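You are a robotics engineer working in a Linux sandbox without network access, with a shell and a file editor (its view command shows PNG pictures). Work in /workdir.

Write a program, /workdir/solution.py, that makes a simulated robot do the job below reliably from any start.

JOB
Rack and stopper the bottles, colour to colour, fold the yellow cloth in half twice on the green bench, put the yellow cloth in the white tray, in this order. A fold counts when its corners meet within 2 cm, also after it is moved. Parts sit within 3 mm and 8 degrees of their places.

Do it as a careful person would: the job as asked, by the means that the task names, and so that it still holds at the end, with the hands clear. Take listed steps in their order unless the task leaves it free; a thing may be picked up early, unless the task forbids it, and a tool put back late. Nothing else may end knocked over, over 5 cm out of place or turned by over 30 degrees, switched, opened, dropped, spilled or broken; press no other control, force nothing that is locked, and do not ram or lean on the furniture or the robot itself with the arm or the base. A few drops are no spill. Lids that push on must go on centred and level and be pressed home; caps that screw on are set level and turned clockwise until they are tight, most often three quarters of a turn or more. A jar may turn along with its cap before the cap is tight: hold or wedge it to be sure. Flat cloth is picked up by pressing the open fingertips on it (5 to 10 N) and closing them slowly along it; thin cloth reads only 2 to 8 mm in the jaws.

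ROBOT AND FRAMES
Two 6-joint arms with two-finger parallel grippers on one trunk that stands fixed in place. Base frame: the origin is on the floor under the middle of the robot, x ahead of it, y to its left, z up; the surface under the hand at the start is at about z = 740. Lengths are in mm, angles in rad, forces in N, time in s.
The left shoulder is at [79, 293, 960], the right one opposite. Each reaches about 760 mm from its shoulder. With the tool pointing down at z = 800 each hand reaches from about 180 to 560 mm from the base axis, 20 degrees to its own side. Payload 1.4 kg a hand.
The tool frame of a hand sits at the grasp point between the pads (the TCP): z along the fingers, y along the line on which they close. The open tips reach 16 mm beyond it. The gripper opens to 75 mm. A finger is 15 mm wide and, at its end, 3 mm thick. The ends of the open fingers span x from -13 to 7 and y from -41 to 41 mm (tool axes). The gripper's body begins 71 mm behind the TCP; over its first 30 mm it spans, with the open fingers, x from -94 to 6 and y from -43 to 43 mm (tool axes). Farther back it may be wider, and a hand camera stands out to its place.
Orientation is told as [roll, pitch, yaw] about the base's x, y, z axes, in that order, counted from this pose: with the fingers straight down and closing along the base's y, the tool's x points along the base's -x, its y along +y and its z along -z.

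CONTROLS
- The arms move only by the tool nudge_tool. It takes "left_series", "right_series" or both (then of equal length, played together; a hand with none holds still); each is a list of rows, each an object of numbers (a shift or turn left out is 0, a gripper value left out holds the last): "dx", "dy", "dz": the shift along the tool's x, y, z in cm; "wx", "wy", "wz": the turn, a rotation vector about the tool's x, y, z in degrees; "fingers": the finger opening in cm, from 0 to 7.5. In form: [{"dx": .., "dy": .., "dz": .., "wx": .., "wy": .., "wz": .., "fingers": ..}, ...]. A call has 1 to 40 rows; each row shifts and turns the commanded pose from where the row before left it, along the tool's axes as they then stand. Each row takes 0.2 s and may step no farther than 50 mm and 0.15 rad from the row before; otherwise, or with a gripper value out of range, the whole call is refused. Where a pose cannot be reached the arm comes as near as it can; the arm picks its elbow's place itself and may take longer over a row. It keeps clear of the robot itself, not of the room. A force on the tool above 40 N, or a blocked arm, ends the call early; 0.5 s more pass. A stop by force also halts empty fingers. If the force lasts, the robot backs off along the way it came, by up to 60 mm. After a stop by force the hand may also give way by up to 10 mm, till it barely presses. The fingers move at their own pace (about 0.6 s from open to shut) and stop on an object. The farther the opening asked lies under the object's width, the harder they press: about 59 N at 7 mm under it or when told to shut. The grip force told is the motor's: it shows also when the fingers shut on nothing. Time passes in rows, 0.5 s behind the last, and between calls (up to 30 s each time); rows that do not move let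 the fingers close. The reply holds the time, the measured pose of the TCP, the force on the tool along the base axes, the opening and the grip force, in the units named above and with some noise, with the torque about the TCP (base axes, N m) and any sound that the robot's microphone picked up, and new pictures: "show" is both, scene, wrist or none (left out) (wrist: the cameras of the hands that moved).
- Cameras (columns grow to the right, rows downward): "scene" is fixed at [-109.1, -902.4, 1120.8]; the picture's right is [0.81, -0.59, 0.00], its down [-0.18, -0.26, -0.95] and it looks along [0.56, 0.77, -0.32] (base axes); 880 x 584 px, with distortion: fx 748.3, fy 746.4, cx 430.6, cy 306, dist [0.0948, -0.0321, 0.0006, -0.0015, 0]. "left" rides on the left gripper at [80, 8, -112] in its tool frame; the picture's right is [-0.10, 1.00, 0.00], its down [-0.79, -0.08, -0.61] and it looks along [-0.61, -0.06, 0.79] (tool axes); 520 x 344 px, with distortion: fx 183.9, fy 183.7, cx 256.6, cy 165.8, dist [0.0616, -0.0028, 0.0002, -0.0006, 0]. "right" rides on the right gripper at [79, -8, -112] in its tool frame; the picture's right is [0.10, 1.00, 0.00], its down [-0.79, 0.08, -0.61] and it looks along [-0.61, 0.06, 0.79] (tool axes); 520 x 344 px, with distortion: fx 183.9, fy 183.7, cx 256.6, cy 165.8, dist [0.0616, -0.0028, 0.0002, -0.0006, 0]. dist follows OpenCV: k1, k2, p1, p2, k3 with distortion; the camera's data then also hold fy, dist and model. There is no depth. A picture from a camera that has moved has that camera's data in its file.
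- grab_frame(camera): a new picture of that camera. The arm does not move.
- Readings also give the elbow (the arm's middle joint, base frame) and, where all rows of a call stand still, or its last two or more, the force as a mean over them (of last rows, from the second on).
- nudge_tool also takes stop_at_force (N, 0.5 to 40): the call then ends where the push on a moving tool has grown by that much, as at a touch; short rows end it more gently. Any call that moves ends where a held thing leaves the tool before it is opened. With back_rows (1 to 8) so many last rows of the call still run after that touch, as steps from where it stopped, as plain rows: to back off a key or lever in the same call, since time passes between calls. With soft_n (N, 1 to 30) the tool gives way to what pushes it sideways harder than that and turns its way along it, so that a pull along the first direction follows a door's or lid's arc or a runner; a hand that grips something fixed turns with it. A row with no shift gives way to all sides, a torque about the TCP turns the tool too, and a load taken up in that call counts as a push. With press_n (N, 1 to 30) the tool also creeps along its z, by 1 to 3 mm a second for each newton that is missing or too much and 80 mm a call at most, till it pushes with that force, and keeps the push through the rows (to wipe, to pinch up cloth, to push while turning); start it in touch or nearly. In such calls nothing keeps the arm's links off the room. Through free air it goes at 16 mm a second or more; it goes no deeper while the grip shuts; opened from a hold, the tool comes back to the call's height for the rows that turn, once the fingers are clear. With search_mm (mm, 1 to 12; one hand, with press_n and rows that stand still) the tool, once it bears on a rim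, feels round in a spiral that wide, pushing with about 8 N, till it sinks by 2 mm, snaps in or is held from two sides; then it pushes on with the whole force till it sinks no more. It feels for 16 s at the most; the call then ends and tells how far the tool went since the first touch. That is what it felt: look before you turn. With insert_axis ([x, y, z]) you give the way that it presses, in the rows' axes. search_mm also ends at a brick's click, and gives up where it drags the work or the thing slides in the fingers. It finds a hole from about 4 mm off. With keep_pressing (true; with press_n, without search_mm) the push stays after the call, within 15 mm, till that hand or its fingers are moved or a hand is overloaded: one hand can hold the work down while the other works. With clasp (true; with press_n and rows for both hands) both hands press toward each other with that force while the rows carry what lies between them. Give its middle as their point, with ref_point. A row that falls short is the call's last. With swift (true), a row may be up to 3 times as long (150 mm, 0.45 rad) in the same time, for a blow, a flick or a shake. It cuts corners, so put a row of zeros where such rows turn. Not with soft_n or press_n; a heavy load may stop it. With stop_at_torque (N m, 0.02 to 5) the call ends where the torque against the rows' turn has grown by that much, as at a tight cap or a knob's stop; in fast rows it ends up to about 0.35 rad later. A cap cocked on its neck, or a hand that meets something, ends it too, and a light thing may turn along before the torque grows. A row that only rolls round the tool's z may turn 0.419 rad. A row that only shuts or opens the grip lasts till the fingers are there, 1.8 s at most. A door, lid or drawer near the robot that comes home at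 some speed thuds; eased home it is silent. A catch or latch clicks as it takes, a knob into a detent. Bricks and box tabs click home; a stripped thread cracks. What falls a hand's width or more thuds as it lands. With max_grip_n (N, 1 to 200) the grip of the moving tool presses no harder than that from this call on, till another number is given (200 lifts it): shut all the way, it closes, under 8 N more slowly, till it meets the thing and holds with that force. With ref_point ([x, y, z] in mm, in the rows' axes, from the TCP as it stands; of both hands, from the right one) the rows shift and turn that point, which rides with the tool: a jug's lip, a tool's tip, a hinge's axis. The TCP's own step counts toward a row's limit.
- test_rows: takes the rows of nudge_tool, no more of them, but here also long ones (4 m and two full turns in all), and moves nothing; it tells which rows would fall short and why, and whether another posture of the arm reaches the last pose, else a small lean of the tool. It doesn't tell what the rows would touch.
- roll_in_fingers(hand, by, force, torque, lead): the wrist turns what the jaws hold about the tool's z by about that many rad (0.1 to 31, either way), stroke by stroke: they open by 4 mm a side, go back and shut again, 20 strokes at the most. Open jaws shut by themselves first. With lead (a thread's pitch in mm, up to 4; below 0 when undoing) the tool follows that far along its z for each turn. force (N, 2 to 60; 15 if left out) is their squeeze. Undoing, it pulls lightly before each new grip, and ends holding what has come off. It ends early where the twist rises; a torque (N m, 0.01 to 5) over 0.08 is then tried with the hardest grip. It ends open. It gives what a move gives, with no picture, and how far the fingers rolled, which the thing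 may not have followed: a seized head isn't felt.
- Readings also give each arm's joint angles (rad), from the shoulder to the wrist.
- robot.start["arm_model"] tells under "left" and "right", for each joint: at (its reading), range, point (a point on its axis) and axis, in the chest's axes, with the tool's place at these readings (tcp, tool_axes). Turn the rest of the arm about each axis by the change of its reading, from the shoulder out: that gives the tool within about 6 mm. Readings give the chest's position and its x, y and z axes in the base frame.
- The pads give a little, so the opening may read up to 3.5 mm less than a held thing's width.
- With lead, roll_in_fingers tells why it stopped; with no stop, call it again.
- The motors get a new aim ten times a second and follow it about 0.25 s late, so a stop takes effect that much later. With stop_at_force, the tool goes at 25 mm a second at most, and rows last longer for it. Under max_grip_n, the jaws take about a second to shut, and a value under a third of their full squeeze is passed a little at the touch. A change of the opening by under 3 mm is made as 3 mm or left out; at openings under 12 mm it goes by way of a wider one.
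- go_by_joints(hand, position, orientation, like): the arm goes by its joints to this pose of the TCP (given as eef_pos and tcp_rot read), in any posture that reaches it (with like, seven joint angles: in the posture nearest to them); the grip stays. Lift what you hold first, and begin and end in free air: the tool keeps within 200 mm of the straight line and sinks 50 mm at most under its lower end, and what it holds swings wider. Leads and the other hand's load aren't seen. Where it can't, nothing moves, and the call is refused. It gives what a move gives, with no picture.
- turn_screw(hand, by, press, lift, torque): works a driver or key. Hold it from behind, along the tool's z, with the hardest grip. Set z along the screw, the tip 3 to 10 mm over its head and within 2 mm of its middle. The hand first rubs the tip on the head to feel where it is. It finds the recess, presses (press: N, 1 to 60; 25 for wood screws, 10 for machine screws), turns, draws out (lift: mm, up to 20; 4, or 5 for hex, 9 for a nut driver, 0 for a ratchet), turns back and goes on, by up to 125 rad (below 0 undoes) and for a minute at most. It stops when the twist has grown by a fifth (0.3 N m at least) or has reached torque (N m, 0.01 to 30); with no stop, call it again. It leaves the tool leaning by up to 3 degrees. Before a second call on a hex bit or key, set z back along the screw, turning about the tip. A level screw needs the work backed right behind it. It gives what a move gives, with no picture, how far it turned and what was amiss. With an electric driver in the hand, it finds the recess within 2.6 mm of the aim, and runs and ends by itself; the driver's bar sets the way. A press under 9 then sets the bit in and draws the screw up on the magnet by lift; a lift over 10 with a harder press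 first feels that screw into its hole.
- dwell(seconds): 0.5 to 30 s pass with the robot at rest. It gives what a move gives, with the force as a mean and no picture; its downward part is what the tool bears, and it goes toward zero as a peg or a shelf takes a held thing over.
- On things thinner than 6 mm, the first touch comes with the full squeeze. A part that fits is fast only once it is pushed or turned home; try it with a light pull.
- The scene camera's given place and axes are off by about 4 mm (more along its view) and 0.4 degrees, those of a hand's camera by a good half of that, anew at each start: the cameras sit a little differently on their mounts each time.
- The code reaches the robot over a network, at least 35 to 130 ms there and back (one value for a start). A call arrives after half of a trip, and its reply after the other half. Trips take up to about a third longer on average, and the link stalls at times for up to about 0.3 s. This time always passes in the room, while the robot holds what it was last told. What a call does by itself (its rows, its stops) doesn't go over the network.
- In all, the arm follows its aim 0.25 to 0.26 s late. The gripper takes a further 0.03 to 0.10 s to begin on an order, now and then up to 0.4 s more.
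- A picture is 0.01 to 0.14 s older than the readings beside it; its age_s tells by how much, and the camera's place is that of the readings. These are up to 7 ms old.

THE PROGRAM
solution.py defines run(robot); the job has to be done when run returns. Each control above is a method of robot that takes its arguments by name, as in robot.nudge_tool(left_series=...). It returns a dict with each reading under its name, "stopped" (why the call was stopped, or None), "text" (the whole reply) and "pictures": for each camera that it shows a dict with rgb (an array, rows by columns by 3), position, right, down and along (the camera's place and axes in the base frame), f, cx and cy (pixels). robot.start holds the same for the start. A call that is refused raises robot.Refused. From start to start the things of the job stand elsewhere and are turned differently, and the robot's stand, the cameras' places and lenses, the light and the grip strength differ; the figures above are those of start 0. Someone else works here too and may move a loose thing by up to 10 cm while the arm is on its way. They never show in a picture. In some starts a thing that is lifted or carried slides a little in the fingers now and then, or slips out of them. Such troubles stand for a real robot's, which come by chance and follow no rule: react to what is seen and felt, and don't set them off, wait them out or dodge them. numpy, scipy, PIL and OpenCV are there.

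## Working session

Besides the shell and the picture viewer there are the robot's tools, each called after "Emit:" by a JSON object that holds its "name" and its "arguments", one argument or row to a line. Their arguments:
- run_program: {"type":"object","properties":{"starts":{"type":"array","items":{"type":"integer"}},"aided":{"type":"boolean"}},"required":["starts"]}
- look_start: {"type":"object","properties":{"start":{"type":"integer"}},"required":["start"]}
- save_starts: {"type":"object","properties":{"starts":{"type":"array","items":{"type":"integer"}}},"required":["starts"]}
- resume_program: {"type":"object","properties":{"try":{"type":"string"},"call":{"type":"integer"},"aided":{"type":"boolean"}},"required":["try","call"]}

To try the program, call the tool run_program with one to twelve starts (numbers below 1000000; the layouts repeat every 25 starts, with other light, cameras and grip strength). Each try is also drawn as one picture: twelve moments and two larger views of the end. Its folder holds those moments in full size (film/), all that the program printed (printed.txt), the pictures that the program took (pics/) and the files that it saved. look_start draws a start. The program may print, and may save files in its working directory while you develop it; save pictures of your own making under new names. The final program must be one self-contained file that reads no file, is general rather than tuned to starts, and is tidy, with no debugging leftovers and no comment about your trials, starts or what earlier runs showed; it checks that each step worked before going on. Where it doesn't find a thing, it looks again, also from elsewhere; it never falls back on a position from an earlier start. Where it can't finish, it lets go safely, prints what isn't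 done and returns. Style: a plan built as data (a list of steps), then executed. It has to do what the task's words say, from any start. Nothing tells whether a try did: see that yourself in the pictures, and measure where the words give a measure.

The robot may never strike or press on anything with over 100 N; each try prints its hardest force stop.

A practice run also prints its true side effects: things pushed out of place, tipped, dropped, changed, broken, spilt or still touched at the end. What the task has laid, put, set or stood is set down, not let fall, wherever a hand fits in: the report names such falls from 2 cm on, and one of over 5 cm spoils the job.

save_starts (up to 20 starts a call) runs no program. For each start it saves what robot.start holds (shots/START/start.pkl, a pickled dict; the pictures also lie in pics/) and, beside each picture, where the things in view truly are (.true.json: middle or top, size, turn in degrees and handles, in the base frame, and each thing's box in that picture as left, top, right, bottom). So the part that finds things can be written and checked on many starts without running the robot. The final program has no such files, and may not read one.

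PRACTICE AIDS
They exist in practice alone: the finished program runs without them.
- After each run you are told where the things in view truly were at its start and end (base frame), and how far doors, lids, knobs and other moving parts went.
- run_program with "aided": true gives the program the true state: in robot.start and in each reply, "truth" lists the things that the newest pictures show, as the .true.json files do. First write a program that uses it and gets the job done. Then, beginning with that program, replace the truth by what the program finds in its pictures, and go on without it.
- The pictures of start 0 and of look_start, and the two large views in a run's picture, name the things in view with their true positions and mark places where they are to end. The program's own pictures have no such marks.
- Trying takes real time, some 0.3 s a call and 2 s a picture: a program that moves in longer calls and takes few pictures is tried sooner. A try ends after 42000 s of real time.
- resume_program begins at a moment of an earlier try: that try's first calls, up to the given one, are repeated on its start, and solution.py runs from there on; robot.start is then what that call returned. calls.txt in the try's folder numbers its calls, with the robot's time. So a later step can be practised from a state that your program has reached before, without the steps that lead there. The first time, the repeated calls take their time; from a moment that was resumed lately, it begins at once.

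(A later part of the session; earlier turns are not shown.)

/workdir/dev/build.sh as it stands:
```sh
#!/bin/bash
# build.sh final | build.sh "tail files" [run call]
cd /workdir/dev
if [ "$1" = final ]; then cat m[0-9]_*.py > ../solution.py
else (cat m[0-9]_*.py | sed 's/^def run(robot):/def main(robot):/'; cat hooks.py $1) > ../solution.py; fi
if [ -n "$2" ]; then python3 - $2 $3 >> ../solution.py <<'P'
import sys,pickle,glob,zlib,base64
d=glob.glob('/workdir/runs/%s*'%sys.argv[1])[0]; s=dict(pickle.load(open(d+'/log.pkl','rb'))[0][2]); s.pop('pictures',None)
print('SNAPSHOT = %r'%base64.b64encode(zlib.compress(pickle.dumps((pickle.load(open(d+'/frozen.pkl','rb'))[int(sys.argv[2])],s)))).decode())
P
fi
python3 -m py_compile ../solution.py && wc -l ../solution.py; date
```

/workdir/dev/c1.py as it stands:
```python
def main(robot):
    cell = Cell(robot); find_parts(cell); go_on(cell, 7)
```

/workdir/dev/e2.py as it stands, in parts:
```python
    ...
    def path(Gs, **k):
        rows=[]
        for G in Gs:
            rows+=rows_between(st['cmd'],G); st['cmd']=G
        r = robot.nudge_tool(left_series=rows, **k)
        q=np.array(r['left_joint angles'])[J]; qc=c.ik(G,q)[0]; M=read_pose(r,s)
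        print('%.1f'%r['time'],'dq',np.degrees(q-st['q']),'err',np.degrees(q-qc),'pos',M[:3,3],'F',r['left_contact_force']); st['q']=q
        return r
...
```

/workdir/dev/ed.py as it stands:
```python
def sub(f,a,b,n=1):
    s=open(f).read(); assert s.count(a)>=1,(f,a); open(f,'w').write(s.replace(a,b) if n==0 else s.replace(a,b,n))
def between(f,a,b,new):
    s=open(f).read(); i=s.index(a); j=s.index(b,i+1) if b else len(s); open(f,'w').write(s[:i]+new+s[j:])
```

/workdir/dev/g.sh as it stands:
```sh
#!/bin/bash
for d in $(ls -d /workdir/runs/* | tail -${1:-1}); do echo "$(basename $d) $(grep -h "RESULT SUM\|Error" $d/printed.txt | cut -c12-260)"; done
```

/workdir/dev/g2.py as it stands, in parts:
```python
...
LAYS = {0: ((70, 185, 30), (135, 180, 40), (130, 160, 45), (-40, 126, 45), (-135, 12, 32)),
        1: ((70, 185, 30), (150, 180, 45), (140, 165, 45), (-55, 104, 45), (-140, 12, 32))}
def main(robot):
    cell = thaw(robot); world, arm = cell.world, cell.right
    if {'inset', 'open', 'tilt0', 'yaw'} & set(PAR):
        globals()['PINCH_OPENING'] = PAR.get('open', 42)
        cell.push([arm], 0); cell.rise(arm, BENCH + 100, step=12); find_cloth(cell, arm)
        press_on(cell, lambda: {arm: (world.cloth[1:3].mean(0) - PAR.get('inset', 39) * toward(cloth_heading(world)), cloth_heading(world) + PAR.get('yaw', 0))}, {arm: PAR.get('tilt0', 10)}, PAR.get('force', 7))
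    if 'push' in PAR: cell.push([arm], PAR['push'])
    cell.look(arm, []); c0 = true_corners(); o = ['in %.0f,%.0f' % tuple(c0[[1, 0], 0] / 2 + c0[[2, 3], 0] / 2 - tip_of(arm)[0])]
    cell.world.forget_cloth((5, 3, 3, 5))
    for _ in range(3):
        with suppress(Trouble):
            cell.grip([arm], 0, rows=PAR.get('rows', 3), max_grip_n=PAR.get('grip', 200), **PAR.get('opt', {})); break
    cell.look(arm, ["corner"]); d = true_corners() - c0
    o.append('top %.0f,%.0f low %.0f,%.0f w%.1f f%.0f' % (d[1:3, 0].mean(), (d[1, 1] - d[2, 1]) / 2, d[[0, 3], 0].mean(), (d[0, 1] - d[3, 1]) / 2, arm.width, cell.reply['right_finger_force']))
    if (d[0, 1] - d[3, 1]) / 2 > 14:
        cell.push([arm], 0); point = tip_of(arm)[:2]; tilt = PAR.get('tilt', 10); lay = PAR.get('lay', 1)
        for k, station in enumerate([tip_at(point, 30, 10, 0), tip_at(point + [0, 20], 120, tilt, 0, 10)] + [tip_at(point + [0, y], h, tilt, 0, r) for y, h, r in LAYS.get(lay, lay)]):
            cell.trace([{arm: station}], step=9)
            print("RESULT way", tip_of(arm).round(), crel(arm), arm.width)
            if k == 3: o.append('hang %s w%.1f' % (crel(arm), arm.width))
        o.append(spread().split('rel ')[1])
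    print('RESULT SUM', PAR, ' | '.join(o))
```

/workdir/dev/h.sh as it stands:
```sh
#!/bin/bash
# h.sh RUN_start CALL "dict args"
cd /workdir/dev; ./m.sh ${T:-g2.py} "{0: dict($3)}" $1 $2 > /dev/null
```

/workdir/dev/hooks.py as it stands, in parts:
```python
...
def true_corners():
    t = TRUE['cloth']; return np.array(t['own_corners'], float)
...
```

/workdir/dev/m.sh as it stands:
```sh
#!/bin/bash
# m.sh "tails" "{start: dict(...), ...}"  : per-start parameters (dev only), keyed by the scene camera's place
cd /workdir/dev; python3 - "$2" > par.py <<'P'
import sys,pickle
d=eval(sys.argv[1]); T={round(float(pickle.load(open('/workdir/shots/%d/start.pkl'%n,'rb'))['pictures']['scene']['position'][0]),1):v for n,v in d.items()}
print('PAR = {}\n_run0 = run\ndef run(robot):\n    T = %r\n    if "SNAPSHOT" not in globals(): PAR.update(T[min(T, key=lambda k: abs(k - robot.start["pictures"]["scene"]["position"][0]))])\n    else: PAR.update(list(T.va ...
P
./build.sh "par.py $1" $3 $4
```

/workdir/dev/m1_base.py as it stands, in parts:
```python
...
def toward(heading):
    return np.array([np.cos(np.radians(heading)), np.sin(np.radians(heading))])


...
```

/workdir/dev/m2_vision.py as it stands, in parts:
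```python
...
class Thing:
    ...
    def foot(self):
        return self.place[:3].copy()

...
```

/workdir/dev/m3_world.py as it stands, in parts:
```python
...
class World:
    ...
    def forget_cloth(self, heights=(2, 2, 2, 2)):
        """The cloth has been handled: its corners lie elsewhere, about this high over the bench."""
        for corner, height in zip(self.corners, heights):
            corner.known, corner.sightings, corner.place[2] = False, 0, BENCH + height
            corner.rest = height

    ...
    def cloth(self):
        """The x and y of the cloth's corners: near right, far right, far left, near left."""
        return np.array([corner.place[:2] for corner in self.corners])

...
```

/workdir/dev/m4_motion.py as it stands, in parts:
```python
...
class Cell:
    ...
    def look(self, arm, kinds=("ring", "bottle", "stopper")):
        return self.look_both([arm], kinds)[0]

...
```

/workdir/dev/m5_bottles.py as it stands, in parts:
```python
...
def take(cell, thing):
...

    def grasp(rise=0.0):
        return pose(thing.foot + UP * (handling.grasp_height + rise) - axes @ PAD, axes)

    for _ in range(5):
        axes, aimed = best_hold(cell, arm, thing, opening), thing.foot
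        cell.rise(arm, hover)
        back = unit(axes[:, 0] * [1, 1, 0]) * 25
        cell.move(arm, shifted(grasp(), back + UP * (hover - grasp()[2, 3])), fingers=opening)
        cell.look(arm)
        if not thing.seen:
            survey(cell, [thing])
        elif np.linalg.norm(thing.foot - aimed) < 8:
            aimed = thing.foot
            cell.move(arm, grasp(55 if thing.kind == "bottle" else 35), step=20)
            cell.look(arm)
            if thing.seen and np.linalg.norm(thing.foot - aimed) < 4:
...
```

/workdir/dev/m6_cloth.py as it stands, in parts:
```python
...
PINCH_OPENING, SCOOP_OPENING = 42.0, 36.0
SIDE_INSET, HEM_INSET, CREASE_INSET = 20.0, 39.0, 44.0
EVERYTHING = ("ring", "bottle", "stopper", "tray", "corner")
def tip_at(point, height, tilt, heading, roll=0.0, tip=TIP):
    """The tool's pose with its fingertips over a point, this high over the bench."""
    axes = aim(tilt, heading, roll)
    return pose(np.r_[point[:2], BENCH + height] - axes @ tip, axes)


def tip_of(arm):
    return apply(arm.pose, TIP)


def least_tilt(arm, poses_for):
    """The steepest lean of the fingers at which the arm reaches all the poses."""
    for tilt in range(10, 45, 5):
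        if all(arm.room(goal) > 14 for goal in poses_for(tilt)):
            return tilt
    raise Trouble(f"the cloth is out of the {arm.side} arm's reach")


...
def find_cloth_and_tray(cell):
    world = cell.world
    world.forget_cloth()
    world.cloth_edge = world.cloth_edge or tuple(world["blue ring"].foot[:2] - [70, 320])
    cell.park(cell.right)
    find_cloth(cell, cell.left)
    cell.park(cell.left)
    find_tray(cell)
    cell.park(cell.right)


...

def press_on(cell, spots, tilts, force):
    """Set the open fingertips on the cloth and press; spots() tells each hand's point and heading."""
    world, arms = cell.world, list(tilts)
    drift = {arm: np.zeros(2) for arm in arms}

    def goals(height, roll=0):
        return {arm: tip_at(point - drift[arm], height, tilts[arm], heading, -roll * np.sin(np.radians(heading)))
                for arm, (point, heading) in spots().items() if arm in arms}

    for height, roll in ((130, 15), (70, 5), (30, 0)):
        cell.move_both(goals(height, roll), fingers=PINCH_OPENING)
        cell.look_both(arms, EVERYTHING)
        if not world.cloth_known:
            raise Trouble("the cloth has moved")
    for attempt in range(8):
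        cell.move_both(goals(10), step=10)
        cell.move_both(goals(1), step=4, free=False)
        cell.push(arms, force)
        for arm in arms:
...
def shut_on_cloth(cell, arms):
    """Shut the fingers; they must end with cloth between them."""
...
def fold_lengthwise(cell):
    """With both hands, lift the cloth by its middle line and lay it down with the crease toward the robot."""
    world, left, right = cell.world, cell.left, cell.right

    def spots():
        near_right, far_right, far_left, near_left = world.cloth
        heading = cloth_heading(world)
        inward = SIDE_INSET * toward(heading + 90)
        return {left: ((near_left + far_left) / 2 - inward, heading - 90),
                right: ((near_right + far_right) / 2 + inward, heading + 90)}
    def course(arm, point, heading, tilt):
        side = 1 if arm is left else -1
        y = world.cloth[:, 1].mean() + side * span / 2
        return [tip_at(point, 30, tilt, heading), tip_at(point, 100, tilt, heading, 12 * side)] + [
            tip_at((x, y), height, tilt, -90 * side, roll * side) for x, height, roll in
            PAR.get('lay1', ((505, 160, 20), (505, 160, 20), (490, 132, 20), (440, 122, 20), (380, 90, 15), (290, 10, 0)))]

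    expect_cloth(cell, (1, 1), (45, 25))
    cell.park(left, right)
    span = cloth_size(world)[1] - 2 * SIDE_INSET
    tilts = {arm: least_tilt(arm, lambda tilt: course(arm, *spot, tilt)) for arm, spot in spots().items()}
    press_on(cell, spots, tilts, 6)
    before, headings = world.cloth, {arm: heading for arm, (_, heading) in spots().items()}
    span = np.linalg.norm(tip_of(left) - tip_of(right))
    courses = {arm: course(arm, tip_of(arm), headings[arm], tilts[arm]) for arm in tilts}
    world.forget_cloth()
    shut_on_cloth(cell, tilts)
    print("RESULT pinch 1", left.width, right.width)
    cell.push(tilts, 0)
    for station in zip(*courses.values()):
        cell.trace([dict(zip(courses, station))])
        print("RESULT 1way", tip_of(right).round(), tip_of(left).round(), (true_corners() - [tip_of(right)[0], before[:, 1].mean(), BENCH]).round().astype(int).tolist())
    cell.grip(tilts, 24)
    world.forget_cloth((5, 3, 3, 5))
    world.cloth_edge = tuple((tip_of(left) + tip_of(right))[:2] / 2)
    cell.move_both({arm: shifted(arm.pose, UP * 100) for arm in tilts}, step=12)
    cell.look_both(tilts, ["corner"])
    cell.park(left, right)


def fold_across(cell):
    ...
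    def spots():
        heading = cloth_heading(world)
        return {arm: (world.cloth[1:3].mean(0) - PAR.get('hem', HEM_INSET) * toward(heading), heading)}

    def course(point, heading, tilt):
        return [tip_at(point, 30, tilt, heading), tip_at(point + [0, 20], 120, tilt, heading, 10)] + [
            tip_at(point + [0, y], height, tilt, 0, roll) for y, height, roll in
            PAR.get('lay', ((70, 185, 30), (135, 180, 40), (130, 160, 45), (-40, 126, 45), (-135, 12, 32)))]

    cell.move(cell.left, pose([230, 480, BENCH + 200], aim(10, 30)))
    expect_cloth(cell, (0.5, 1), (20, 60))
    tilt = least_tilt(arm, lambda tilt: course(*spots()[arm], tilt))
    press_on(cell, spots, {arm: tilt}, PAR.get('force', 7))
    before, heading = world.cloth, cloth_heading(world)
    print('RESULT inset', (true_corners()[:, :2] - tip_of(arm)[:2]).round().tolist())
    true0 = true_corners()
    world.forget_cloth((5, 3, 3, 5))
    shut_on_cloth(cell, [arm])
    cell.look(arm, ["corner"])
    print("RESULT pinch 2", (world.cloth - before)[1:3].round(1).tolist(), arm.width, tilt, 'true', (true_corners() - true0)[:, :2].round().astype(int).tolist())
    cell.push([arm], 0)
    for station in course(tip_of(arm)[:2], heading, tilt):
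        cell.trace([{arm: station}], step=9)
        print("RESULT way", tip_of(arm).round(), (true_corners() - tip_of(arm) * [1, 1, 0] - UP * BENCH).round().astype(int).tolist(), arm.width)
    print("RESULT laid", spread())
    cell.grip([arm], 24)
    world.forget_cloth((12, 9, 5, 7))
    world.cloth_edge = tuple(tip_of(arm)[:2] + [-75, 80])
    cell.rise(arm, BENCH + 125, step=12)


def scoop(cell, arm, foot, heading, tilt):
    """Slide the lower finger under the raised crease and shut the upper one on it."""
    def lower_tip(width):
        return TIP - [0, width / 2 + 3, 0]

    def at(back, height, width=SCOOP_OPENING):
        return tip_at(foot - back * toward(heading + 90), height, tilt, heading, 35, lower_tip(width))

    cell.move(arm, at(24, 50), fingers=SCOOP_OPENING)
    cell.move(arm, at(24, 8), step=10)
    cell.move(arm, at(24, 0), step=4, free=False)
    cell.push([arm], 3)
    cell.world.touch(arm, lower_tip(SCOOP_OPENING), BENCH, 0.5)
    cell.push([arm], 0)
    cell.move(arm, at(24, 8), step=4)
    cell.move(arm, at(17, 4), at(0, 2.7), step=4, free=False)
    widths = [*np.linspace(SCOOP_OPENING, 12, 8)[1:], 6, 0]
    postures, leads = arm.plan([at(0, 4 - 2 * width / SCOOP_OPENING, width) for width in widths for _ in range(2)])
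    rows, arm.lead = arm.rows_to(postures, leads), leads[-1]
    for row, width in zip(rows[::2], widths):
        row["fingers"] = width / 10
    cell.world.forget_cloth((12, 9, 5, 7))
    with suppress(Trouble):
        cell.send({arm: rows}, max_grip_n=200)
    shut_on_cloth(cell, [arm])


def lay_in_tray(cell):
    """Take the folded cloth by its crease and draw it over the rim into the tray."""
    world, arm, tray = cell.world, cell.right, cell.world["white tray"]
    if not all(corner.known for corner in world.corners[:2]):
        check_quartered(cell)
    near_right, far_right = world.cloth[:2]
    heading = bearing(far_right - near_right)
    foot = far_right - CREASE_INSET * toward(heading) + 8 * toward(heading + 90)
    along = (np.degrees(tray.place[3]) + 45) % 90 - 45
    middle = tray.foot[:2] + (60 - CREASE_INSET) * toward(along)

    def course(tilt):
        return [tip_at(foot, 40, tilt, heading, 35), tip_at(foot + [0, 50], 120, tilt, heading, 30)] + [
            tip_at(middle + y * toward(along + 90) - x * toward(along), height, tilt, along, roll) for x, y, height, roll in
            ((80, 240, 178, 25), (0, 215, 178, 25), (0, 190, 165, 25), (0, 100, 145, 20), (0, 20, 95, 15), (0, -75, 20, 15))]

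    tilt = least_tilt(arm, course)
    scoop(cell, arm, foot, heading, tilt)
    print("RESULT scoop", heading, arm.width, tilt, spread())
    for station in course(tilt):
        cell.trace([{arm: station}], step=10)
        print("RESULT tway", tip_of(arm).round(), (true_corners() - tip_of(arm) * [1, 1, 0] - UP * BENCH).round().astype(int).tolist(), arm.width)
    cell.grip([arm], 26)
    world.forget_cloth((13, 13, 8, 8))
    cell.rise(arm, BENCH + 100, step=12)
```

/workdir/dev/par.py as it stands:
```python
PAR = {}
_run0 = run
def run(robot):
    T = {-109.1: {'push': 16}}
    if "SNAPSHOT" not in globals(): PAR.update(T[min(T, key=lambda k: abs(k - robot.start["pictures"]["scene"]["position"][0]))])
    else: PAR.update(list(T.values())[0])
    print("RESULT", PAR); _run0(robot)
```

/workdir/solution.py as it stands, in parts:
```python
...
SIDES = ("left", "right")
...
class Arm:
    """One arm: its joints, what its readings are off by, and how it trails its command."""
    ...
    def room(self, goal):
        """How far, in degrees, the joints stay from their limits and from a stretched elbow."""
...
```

```bash
cd /workdir/dev
python3 - <<'P'
from ed import *
sub('g2.py',"""[tip_at(point + [0, y], h, tilt, 0, r) for y, h, r in LAYS.get(lay, lay)]):""","""stations(point, tilt, lay)):""")
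sub('g2.py',"""tip_at(point + [0, 20], 120, tilt, 0, 10)]""","""tip_at(point + [0, 20 * sgn], 120, tilt, 0, 10 * sgn)]""")
sub('g2.py',"""lay = PAR.get('lay', 1)""","""lay = PAR.get('lay', 1); sgn = -1 if lay in ('m', 'x') else 1""")
sub('g2.py',"def main(robot):","""def stations(point, tilt, lay):
    if lay == 'm': return [tip_at(point - [0, y], h, tilt, 0, -r) for y, h, r in LAYS[0]]
    if lay == 'x': return [tip_at((x, point[1] - 60), h, tilt, hd, -r) for x, h, r, hd in ((480, 190, 20, 45), (620, 180, 40, 90), (615, 160, 45, 90), (455, 122, 45, 90), (360, 12, 32, 90))]
    return [tip_at(point + [0, y], h, tilt, 0, r) for y, h, r in LAYS.get(lay, lay)]
def main(robot):""")
P
./h.sh 058_start3 63 "open=49, lay='m'"
```

```text
(no output)
```

Emit:
{"name": "resume_program", "arguments": {
  "try": "058_start3",
  "call": 63,
  "aided": true
}}

```text
start 3: the program ran to its end; ended at 158 s after 27 calls; force stops 0; side effects: bottle cloth is still touched; picture: runs/068_start3/film.png
truly, at the start (base frame, mm): bottle rack middle [440.0, 210.0, 753.0], turned -90.0 degrees; red density bottle middle [641.0, 131.0, 783.0], turned -86.0 degrees; red stopper middle [566.0, 198.0, 765.0], turned -86.0 degrees; blue density bottle middle [631.0, 275.0, 783.0], turned -86.0 degrees; blue stopper middle [571.0, 126.0, 765.0], turned -86.0 degrees; black density bottle middle [636.0, 203.0, 783.0], turned -86.0 degrees; black stopper middle [561.0, 270.0, 765.0], turned -86.0 degrees; yellow cloth middle [514.0, -110.0, 741.0], its own corners [[367.0, -276.0, 741.0], [664.0, -279.0, 742.0], [662.0, 60.0, 741.0], [364.0, 56.0, 746.0]], 100% lying open; green bench top [520.0, -110.0, 740.0], turned -90.0 degrees; cloth tray top [510.0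, -440.0, 744.0], turned -90.0 degrees
truly, at the end (base frame, mm): bottle rack middle [440.0, 210.0, 753.0], turned -90.0 degrees; red density bottle middle [641.0, 131.0, 783.0], turned -86.0 degrees; red stopper middle [566.0, 198.0, 765.0], turned -86.0 degrees; blue density bottle middle [631.0, 275.0, 783.0], turned -86.0 degrees; blue stopper middle [571.0, 126.0, 765.0], turned -86.0 degrees; black density bottle middle [636.0, 203.0, 783.0], turned -86.0 degrees; black stopper middle [561.0, 270.0, 765.0], turned -86.0 degrees; yellow cloth middle [386.0, -240.0, 821.0], its own corners [[461.0, -228.0, 763.0], [459.0, -238.0, 769.0], [467.0, -194.0, 776.0], [470.0, -219.0, 766.0]], 12% lying open; green bench top [520.0, -110.0, 740.0], turned -90.0 degrees; cloth tray top [510.0, -440.0, 744.0], turned -90.0 degrees; white tray middle [510.0, -440.0, 752.0], turned -90.0 degrees; density bottle leaflet middle [805.0, -110.0, 873.0], turned -90.0 degrees
```

```bash
cd /workdir/dev; ./h.sh 058_start0 66 "lay='m'"
```

```text
(no output)
```

Emit:
{"name": "resume_program", "arguments": {
  "try": "058_start0",
  "call": 66,
  "aided": true
}}

```text
start 0: the program ran to its end; ended at 132 s after 9 calls; force stops 0; side effects: bottle cloth is still touched; picture: runs/069_start0/film.png
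truly, at the start (base frame, mm): bottle rack middle [440.0, 160.0, 753.0], turned -90.0 degrees; red density bottle middle [638.0, 95.0, 783.0], turned -90.0 degrees; red stopper middle [569.0, 167.0, 765.0], turned -90.0 degrees; blue density bottle middle [639.0, 239.0, 783.0], turned -90.0 degrees; blue stopper middle [568.0, 95.0, 765.0], turned -90.0 degrees; black density bottle middle [639.0, 167.0, 783.0], turned -90.0 degrees; black stopper middle [569.0, 239.0, 765.0], turned -90.0 degrees; yellow cloth middle [514.0, -160.0, 741.0], its own corners [[367.0, -326.0, 741.0], [664.0, -329.0, 742.0], [662.0, 10.0, 741.0], [364.0, 6.0, 746.0]], 100% lying open; green bench top [520.0, -160.0, 740.0], turned -90.0 degrees; cloth tray top [510.0, -490.0, 744.0], turned -90.0 degrees; bottle tray middle [609.0, 167.0, 748.0], turned -90.0 degrees; white tray middle [510.0, -490.0, 752.0], turned -90.0 degrees; density bottle leaflet middle [785.0, -198.0, 873.0], turned -95.0 degrees
truly, at the end (base frame, mm): bottle rack middle [440.0, 160.0, 753.0], turned -90.0 degrees; red density bottle middle [638.0, 95.0, 783.0], turned -90.0 degrees; red stopper middle [569.0, 167.0, 765.0], turned -90.0 degrees; blue density bottle middle [639.0, 239.0, 783.0], turned -90.0 degrees; blue stopper middle [568.0, 95.0, 765.0], turned -90.0 degrees; black density bottle middle [639.0, 167.0, 783.0], turned -90.0 degrees; black stopper middle [569.0, 239.0, 765.0], turned -90.0 degrees; yellow cloth middle [367.0, -289.0, 821.0], its own corners [[434.0, -295.0, 747.0], [430.0, -300.0, 754.0], [443.0, -290.0, 749.0], [431.0, -294.0, 746.0]], 11% lying open; green bench top [520.0, -160.0, 740.0], turned -90.0 degrees; cloth tray top [510.0, -490.0, 744.0], turned -90.0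 degrees; white tray middle [510.0, -490.0, 752.0], turned -90.0 degrees; density bottle leaflet middle [785.0, -198.0, 873.0], turned -95.0 degrees
```

```bash
cd /workdir/dev; ./h.sh 058_start7 71 "lay='x'"
```

```text
(no output)
```

Emit:
{"name": "resume_program", "arguments": {
  "try": "058_start7",
  "call": 71,
  "aided": true
}}

```text
start 7: the program ran to its end; ended at 138 s after 6 calls; force stops 0; side effects: bottle cloth is still touched; picture: runs/070_start7/film.png
truly, at the start (base frame, mm): bottle rack middle [440.0, 360.0, 753.0], turned -90.0 degrees; red density bottle middle [622.0, 281.0, 783.0], turned -92.0 degrees; red stopper middle [554.0, 355.0, 765.0], turned -92.0 degrees; blue density bottle middle [626.0, 425.0, 783.0], turned -92.0 degrees; blue stopper middle [552.0, 284.0, 765.0], turned -92.0 degrees; black density bottle middle [624.0, 353.0, 783.0], turned -92.0 degrees; black stopper middle [556.0, 427.0, 765.0], turned -92.0 degrees; yellow cloth middle [514.0, 40.0, 741.0], its own corners [[367.0, -126.0, 741.0], [664.0, -129.0, 742.0], [662.0, 210.0, 741.0], [364.0, 206.0, 746.0]], 100% lying open; green bench top [520.0, 40.0, 740.0], turned -90.0 degrees; cloth tray top [510.0, -290.0, 744.0], turned -90.0 degrees; white tray middle [510.0, -290.0, 752.0], turned -90.0 degrees
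truly, at the end (base frame, mm): bottle rack middle [440.0, 360.0, 753.0], turned -90.0 degrees; red density bottle middle [622.0, 281.0, 783.0], turned -92.0 degrees; red stopper middle [554.0, 355.0, 765.0], turned -92.0 degrees; blue density bottle middle [626.0, 425.0, 783.0], turned -92.0 degrees; blue stopper middle [552.0, 284.0, 765.0], turned -92.0 degrees; black density bottle middle [624.0, 353.0, 783.0], turned -92.0 degrees; black stopper middle [556.0, 427.0, 765.0], turned -92.0 degrees; yellow cloth middle [386.0, 24.0, 789.0], its own corners [[477.0, -25.0, 743.0], [478.0, -26.0, 746.0], [485.0, 59.0, 747.0], [485.0, 60.0, 741.0]], 26% lying open; green bench top [520.0, 40.0, 740.0], turned -90.0 degrees; cloth tray top [510.0, -290.0, 744.0], turned -90.0 degrees; white tray middle [510.0, -290.0, 752.0], turned -90.0 degrees; density bottle leaflet middle [801.0, 39.0, 873.0], turned -90.0 degrees; bottle tray middle [594.0, 354.0, 748.0], turned -92.0 degrees
```

```bash
cd /workdir/dev; ./g.sh 3; for d in $(ls -d ../runs/* | tail -3); do grep "RESULT way\|rouble" $d/printed.txt | tail -4 | cut -c8-140; done
```

```text
068_start3 
069_start0 
070_start7 
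way [ 386. -239.  919.] [[89,11,48],[80,1,51],[103,28,63],[98,14,52]] 3.6
way [ 384. -235.  899.] [[77,7,23],[75,-3,30],[78,44,35],[86,16,26]] 3.6
se Trouble(f"the {self.side} arm cannot reach {goal[:3, 3].round()}")
th>.Trouble: the right arm cannot reach [ 386. -164.  899.]
way [ 390. -294.  920.] [[47,4,27],[43,-5,35],[52,17,29],[48,5,29]] 3.8
way [ 389. -290.  900.] [[46,-5,7],[41,-10,14],[55,1,9],[43,-4,6]] 3.8
se Trouble(f"the {self.side} arm cannot reach {goal[:3, 3].round()}")
th>.Trouble: the right arm cannot reach [ 390. -160.  888.]
way [382.  39. 774.] [[56,-143,1],[56,-143,4],[74,128,3],[74,131,1]] 5.1
way [383.  20. 861.] [[94,-45,2],[95,-47,6],[102,40,7],[102,40,1]] 5.1
se Trouble(f"the {self.side} arm cannot reach {goal[:3, 3].round()}")
th>.Trouble: the right arm cannot reach [411.  12. 896.]
```

```bash
cd /workdir/dev; cp m6_cloth.py old/m6_058.py
python3 - <<'P'
from ed import *
f='m6_cloth.py'
sub(f,'lay it down with the crease toward the robot','lay it down with the hems toward the robot')
sub(f,"tip_at(point, 100, tilt, heading, 12 * side)]","tip_at(point - [15, 0], 100, tilt, heading, 12 * side)]")
sub(f,"((505, 160, 20), (505, 160, 20), (490, 132, 20), (440, 122, 20), (380, 90, 15), (290, 10, 0))","((430, 160, 5), (300, 160, -20), (315, 132, -20), (365, 122, -20), (425, 90, -12), (515, 10, 0))")
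sub(f,"""    world.forget_cloth((5, 3, 3, 5))
    world.cloth_edge = tuple((tip_of(left) + tip_of(right))[:2] / 2)""","""    world.forget_cloth((3, 5, 5, 3))
    world.cloth_edge = tuple((tip_of(left) + tip_of(right))[:2] / 2 - [140, 0])""")
sub(f,"(world.cloth[1:3].mean(0) - PAR.get('hem', HEM_INSET) * toward(heading), heading)","(world.cloth[[0, 3]].mean(0) + PAR.get('hem', HEM_INSET) * toward(heading), heading)")
sub(f,"def press_on(cell, spots, tilts, force):","def press_on(cell, spots, tilts, opening, force):")
sub(f,"fingers=PINCH_OPENING)","fingers=opening)")
sub(f,"press_on(cell, spots, tilts, 6)","press_on(cell, spots, tilts, PINCH_OPENING, 6)")
sub(f,"press_on(cell, spots, {arm: tilt}, PAR","press_on(cell, spots, {arm: tilt}, PAR.get('open', 46), PAR")
sub(f,"""    world.forget_cloth((5, 3, 3, 5))
    shut_on_cloth(cell, [arm])
    cell.look(arm, ["corner"])
    print("RESULT pinch 2", (world.cloth - before)[1:3].round(1).tolist(), arm.width, tilt, 'true', (true_corners() - true0)[:, :2].round().astype(int).tolist())""","""    world.forget_cloth((3, 5, 5, 3))
    shut_on_cloth(cell, [arm])
    cell.look(arm, ["corner"])
    print("RESULT pinch 2", (world.cloth - before).round(1).tolist(), arm.width, tilt, 'true', (true_corners() - true0)[:, :2].round().astype(int).tolist())""")
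sub(f,"""    world.forget_cloth((12, 9, 5, 7))
    world.cloth_edge = tuple(tip_of(arm)[:2] + [-75, 80])""","""    world.forget_cloth((9, 12, 7, 5))
    world.cloth_edge = tuple(tip_of(arm)[:2] + [-50, 80])""")
sub(f,"cell.world.forget_cloth((12, 9, 5, 7))","cell.world.forget_cloth((9, 12, 7, 5))")
sub(f,"foot = far_right - CREASE_INSET * toward(heading)","foot = near_right + CREASE_INSET * toward(heading)")
sub(f,"middle = tray.foot[:2] + (60 - CREASE_INSET) * toward(along)","middle = tray.foot[:2] - (70 - CREASE_INSET) * toward(along)")
sub(f,"((80, 240, 178, 25), (0, 215, 178, 25),","((40, 240, 178, 25), (0, 215, 178, 25),")
sub(f,"SIDE_INSET, HEM_INSET, CREASE_INSET = 20.0, 39.0, 44.0","SIDE_INSET, HEM_INSET, CREASE_INSET = 20.0, 33.0, 34.0")
sub(f,"world.forget_cloth((13, 13, 8, 8))","world.forget_cloth()")
P
cat > c.sh <<'P'
#!/bin/bash
# one line per start for cloth runs
python3 - "$@" <<'Q'
import sys,glob,re,numpy as np
for r in sys.argv[1:]:
  for d in sorted(glob.glob('/workdir/runs/%s*'%r), key=lambda d:int(d.split('start')[1])):
    t=open(d+'/printed.txt').read().replace('np.float64',''); o=[d.split('/')[-1].replace('_start','/')]
    m=re.search(r'RESULT (\{.*\})',t); o.append(m.group(1).replace("'",'').replace(' ','') if m else '')
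    for m in list(re.finditer(r'RESULT half.*rel \[\[(-?\d+),(-?\d+),.*?\],\[(-?\d+),(-?\d+),.*?\],\[(-?\d+),(-?\d+)',t))[:1]:
        v=list(map(int,m.groups())); o.append('f1 R%d,%d L%d,%d'%(v[2]-v[0],v[3]-v[1],v[4],v[5]))
    for m in re.finditer(r'RESULT inset (.*)',t):
        v=np.array(eval(m[1])); o.append('in%.0f,%.0f'%(v[[0,3],0].mean(),v[[0,3],1].mean()))
    for m in re.finditer(r'RESULT pinch 2 .*\]\] (\S+) (\d+) true (.*)',t):
        v=np.array(eval(m[3])); o.append('p %.0f,%.0f/%.0f,%.0f w%s'%(v[[0,3],0].mean(),(v[0,1]-v[3,1])/2,v[1:3,0].mean(),(v[1,1]-v[2,1])/2,m[1]))
    w=re.findall(r'RESULT way .* (\S+)\n',t)
    if w: o[-1]+='>'+w[-1]
    for k in ('quarter','end'):
        for m in list(re.finditer(r'RESULT %s(.*)rel (\S+) FAR (\d+)'%k,t))[:1]:
            o.append('%s %s'%(k[0].upper(),m[3])+' '+re.sub(r',-?\d+\]',']',m[2])[1:-1]+(' h%.0f'%float(re.search(r'\] (\S+) at',m[1])[1]) if k=='quarter' else ''))
    o+= [l[9:100] for l in t.split('\n') if re.search('^Trying|Error|^Not done|FAILED|MOVED',l)][:2]
    print(' | '.join(o))
Q
P
./m.sh c1.py "{s: dict(open=(43,48)[s%2], hem=(30,37)[s//2%2]) for s in range(0,15)}"
```

```text
1835 ../solution.py
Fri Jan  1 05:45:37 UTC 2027
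```

Emit:
{"name": "run_program", "arguments": {
  "starts": [0,3,5,6],
  "aided": true
}}

```text
start 0: the program ran to its end; ended at 64 s after 34 calls; force stops 0; side effects: none; picture: runs/071_start0/film.png
truly, at the start (base frame, mm): bottle rack middle [440.0, 160.0, 753.0], turned -90.0 degrees; red density bottle middle [638.0, 95.0, 783.0], turned -90.0 degrees; red stopper middle [569.0, 167.0, 765.0], turned -90.0 degrees; blue density bottle middle [639.0, 239.0, 783.0], turned -90.0 degrees; blue stopper middle [568.0, 95.0, 765.0], turned -90.0 degrees; black density bottle middle [639.0, 167.0, 783.0], turned -90.0 degrees; black stopper middle [569.0, 239.0, 765.0], turned -90.0 degrees; yellow cloth middle [514.0, -160.0, 741.0], its own corners [[367.0, -326.0, 741.0], [664.0, -329.0, 742.0], [662.0, 10.0, 741.0], [364.0, 6.0, 746.0]], 100% lying open; green bench top [520.0, -160.0, 740.0], turned -90.0 degrees; cloth tray top [510.0, -490.0, 744.0], turned -90.0 degrees; bottle tray middle [609.0, 167.0, 748.0], turned -90.0 degrees; white tray middle [510.0, -490.0, 752.0], turned -90.0 degrees; density bottle leaflet middle [785.0, -198.0, 873.0], turned -95.0 degrees
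truly, at the end (base frame, mm): bottle rack middle [440.0, 160.0, 753.0], turned -90.0 degrees; red density bottle middle [638.0, 95.0, 783.0], turned -90.0 degrees; red stopper middle [569.0, 167.0, 765.0], turned -90.0 degrees; blue density bottle middle [639.0, 239.0, 783.0], turned -90.0 degrees; blue stopper middle [568.0, 95.0, 765.0], turned -90.0 degrees; black density bottle middle [639.0, 167.0, 783.0], turned -90.0 degrees; black stopper middle [569.0, 239.0, 765.0], turned -90.0 degrees; yellow cloth middle [514.0, -160.0, 741.0], its own corners [[367.0, -326.0, 741.0], [664.0, -329.0, 742.0], [662.0, 10.0, 741.0], [364.0, 6.0, 746.0]], 100% lying open; green bench top [520.0, -160.0, 740.0], turned -90.0 degrees; cloth tray top [510.0, -490.0, 744.0], turned -90.0 degrees; white tray middle [510.0, -490.0, 752.0], turned -90.0 degrees; bottle tray middle [609.0, 167.0, 748.0], turned -90.0 degrees; density bottle leaflet middle [785.0, -198.0, 873.0], turned -95.0 degrees

start 3: the program ran to its end; ended at 64 s after 32 calls; force stops 0; side effects: none; picture: runs/071_start3/film.png
truly, at the start (base frame, mm): bottle rack middle [440.0, 210.0, 753.0], turned -90.0 degrees; red density bottle middle [641.0, 131.0, 783.0], turned -86.0 degrees; red stopper middle [566.0, 198.0, 765.0], turned -86.0 degrees; blue density bottle middle [631.0, 275.0, 783.0], turned -86.0 degrees; blue stopper middle [571.0, 126.0, 765.0], turned -86.0 degrees; black density bottle middle [636.0, 203.0, 783.0], turned -86.0 degrees; black stopper middle [561.0, 270.0, 765.0], turned -86.0 degrees; yellow cloth middle [514.0, -110.0, 741.0], its own corners [[367.0, -276.0, 741.0], [664.0, -279.0, 742.0], [662.0, 60.0, 741.0], [364.0, 56.0, 746.0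]], 100% lying open; green bench top [520.0, -110.0, 740.0], turned -90.0 degrees; cloth tray top [510.0, -440.0, 744.0], turned -90.0 degrees
truly, at the end (base frame, mm): bottle rack middle [440.0, 210.0, 753.0], turned -90.0 degrees; red density bottle middle [641.0, 131.0, 783.0], turned -86.0 degrees; red stopper middle [566.0, 198.0, 765.0], turned -86.0 degrees; blue density bottle middle [631.0, 275.0, 783.0], turned -86.0 degrees; blue stopper middle [571.0, 126.0, 765.0], turned -86.0 degrees; black density bottle middle [636.0, 203.0, 783.0], turned -86.0 degrees; black stopper middle [561.0, 270.0, 765.0], turned -86.0 degrees; yellow cloth middle [514.0, -110.0, 741.0], its own corners [[367.0, -276.0, 741.0], [664.0, -279.0, 742.0], [662.0, 60.0, 741.0], [364.0, 56.0, 746.0]], 100% lying open; green bench top [520.0, -110.0, 740.0], turned -90.0 degrees; cloth tray top [510.0, -440.0, 744.0], turned -90.0 degrees; white tray middle [510.0, -440.0, 752.0], turned -90.0 degrees; bottle tray middle [606.0, 201.0, 748.0], turned -86.0 degrees; density bottle leaflet middle [805.0, -110.0, 873.0], turned -90.0 degrees

start 5: the program ran to its end; ended at 76 s after 46 calls; force stops 0; side effects: bottle cloth is still touched; picture: runs/071_start5/film.png
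truly, at the start (base frame, mm): bottle rack middle [440.0, 360.0, 753.0], turned -90.0 degrees; red density bottle middle [620.0, 288.0, 783.0], turned -90.0 degrees; red stopper middle [550.0, 360.0, 765.0], turned -90.0 degrees; blue density bottle middle [620.0, 432.0, 783.0], turned -90.0 degrees; blue stopper middle [550.0, 288.0, 765.0], turned -90.0 degrees; black density bottle middle [620.0, 360.0, 783.0], turned -90.0 degrees; black stopper middle [550.0, 432.0, 765.0], turned -90.0 degrees; yellow cloth middle [514.0, 40.0, 741.0], its own corners [[367.0, -126.0, 741.0], [664.0, -129.0, 742.0], [662.0, 210.0, 741.0], [364.0, 206.0, 746.0]], 100% lying open; green bench top [520.0, 40.0, 740.0], turned -90.0 degrees; cloth tray top [510.0, -290.0, 744.0], turned -90.0 degrees; white tray middle [510.0, -290.0, 752.0], turned -90.0 degrees
truly, at the end (base frame, mm): bottle rack middle [440.0, 360.0, 753.0], turned -90.0 degrees; red density bottle middle [620.0, 288.0, 783.0], turned -90.0 degrees; red stopper middle [550.0, 360.0, 765.0], turned -90.0 degrees; blue density bottle middle [620.0, 432.0, 783.0], turned -90.0 degrees; blue stopper middle [550.0, 288.0, 765.0], turned -90.0 degrees; black density bottle middle [620.0, 360.0, 783.0], turned -90.0 degrees; black stopper middle [550.0, 432.0, 765.0], turned -90.0 degrees; yellow cloth middle [514.0, 40.0, 741.0], its own corners [[367.0, -126.0, 741.0], [664.0, -129.0, 742.0], [662.0, 210.0, 741.0], [364.0, 206.0, 746.0]], 100% lying open; green bench top [520.0, 40.0, 740.0], turned -90.0 degrees; cloth tray top [510.0, -290.0, 744.0], turned -90.0 degrees; white tray middle [510.0, -290.0, 752.0], turned -90.0 degrees; bottle tray middle [590.0, 360.0, 748.0], turned -90.0 degrees; density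 bottle leaflet middle [784.0, -31.0, 873.0], turned -89.0 degrees

start 6: the program ran to its end; ended at 62 s after 34 calls; force stops 0; side effects: bottle cloth is still touched; picture: runs/071_start6/film.png
truly, at the start (base frame, mm): bottle rack middle [440.0, 310.0, 753.0], turned -90.0 degrees; red density bottle middle [626.0, 231.0, 783.0], turned -89.0 degrees; red stopper middle [555.0, 303.0, 765.0], turned -89.0 degrees; blue density bottle middle [624.0, 375.0, 783.0], turned -89.0 degrees; blue stopper middle [556.0, 231.0, 765.0], turned -89.0 degrees; black density bottle middle [625.0, 303.0, 783.0], turned -89.0 degrees; black stopper middle [554.0, 375.0, 765.0], turned -89.0 degrees; yellow cloth middle [514.0, -10.0, 741.0], its own corners [[367.0, -176.0, 741.0], [664.0, -179.0, 742.0], [662.0, 160.0, 741.0], [364.0, 156.0, 746.0]], 100% lying open; green bench top [520.0, -10.0, 740.0], turned -90.0 degrees; cloth tray top [510.0, -340.0, 744.0], turned -90.0 degrees; white tray middle [510.0, -340.0, 752.0], turned -90.0 degrees
truly, at the end (base frame, mm): bottle rack middle [440.0, 310.0, 753.0], turned -90.0 degrees; red density bottle middle [626.0, 231.0, 783.0], turned -89.0 degrees; blue stopper middle [556.0, 231.0, 765.0], turned -89.0 degrees; black density bottle middle [625.0, 303.0, 783.0], turned -89.0 degrees; black stopper middle [554.0, 375.0, 765.0], turned -89.0 degrees; yellow cloth middle [514.0, -10.0, 741.0], its own corners [[368.0, -176.0, 741.0], [664.0, -179.0, 742.0], [662.0, 160.0, 741.0], [364.0, 156.0, 746.0]], 100% lying open; green bench top [520.0, -10.0, 740.0], turned -90.0 degrees; cloth tray top [510.0, -340.0, 744.0], turned -90.0 degrees; white tray middle [510.0, -340.0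, 752.0], turned -90.0 degrees; bottle tray middle [595.0, 303.0, 748.0], turned -89.0 degrees; density bottle leaflet middle [794.0, 33.0, 873.0], turned -89.0 degrees
```

```bash
cd /workdir/dev; ./c.sh 071; for s in 0 3; do grep "RESULT 1way\|RESULT way" ../runs/071_start$s/printed.txt | cut -c8-140 | sed 's/, /,/g'; done
```

```text
071/0 | {open:43,hem:30} | f1 R297,-3 L298,4 |  fold the cloth in half: the cloth is out of the right arm's reach. |  fold the cloth in half: the cloth does not lie folded in half.
071/3 | {open:48,hem:37} | f1 R297,-3 L298,4 |  fold the cloth in half: the cloth is out of the right arm's reach. |  fold the cloth in half: the cloth does not lie folded in half.
071/5 | {open:48,hem:30} | t carry_out(cell, step): print('FAILED'); return | r: operands could not be broadcast together with shapes (3,) (2,) 
071/6 | {open:43,hem:37} | t carry_out(cell, step): print('FAILED'); return | r: operands could not be broadcast together with shapes (3,) (2,) 
```

```bash
cd /workdir/dev; sed -i 's/tip_at(point - \[15, 0\], 100/tip_at(point[:2] - [15, 0], 100/' m6_cloth.py; ./build.sh final >/dev/null; cat > t_reach.py <<'P'
import sys,pickle; sys.path.insert(0,'/workdir')
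from solution import *
st=pickle.load(open('/workdir/shots/0/start.pkl','rb')); A={s:Arm(s,st) for s in SIDES}
ST=eval(sys.argv[1])
for yc in (-160,-60,40):
  for s,side in (('left',1),('right',-1)):
    for tilt in (10,15,20,25,30,40):
        r=[A[s].room(tip_at((x,yc+side*148),h,tilt,-90*side,roll*side)) for x,h,roll in ST]
        print(yc,s,tilt,np.round(r).astype(int), 'OK' if min(r)>14 else '')
P
python3 t_reach.py "((514,30,0),(500,100,12),(430, 160, 5), (300, 160, -20), (315, 132, -20), (365, 122, -20), (425, 90, -12), (515, 10, 0))"
```

```text
-160 left 10 [-20  25  16   5   9 -21 -14 -19] 
-160 left 15 [-10  35  23  12  15   5   8  -9] 
-160 left 20 [ 8 42 30 18 21 13 17 10] 
-160 left 25 [22 48 36 24 27 19 24 24] OK
-160 left 30 [32 53 42 30 33 26 31 32] OK
-160 left 40 [45 59 53 43 46 39 44 45] OK
-160 right 10 [29 29 29  8 13 10 19 29] 
-160 right 15 [27 27 27  7 12  9 18 27] 
-160 right 20 [25 24 24  6 11  9 17 25] 
-160 right 25 [22 22 21  5 10  7 16 22] 
-160 right 30 [20 19 17  4  9  6 15 20] 
-160 right 40 [14 12 10  0  5  3 11 14] 
-60 left 10 [27 41 27 12 15  9 16 30] 
-60 left 15 [32 45 31 15 19 13 20 35] 
-60 left 20 [36 49 35 18 22 17 24 39] OK
-60 left 25 [40 52 38 22 26 20 27 43] OK
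-60 left 30 [44 52 42 25 29 24 31 47] OK
-60 left 40 [49 50 48 32 36 31 38 49] OK
-60 right 10 [35 43 30 11 16 12 20 38] 
-60 right 15 [37 41 31 12 16 13 21 40] 
-60 right 20 [38 39 32 13 17 14 22 38] 
-60 right 25 [36 37 33 13 18 14 23 36] 
-60 right 30 [34 35 34 13 18 15 24 34] 
-60 right 40 [30 30 31 13 18 15 24 30] 
40 left 10 [35 46 30 11 16 12 20 38] 
40 left 15 [37 44 32 13 17 13 22 40] 
40 left 20 [38 42 33 14 18 15 23 41] 
40 left 25 [39 40 35 15 20 16 24 39] OK
40 left 30 [37 38 36 16 20 17 25 37] OK
40 left 40 [33 34 35 17 21 18 27 33] OK
40 right 10 [30 42 28 12 16 10 17 33] 
40 right 15 [34 46 32 15 19 13 21 37] 
40 right 20 [37 49 35 18 22 17 24 40] OK
40 right 25 [41 50 38 21 25 20 27 44] OK
40 right 30 [44 49 41 24 28 23 30 47] OK
40 right 40 [46 47 46 29 33 28 36 46] OK
```

```bash
cd /workdir/dev; python3 t_reach.py "((430, 160, 5), (300, 160, -8), (315, 132, -10), (365, 122, -10), (425, 90, -10), (515, 10, 0))" | grep OK | awk '!s[$1$2]++'; sed -i 's/(300, 160, -20), (315, 132, -20), (365, 122, -20), (425, 90, -12)/(300, 160, -8), (315, 132, -10), (365, 122, -10), (425, 90, -10)/' m6_cloth.py; sed -i 's/arm.room(goal) > 14 for/arm.room(goal) > 10 for/' m6_cloth.py; ./m.sh c1.py "{s: dict(open=(43,48)[s%2], hem=(30,37)[s//2%2]) for s in range(0,15)}"
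```

```text
-160 left 25 [36 37 39 33 28 24] OK
-160 right 10 [29 19 23 22 22 29] OK
-60 left 10 [27 24 26 23 19 30] OK
-60 right 10 [30 23 26 24 23 38] OK
40 left 10 [30 23 27 24 23 38] OK
40 right 10 [28 24 27 23 20 33] OK
1835 ../solution.py
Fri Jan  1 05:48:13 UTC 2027
```

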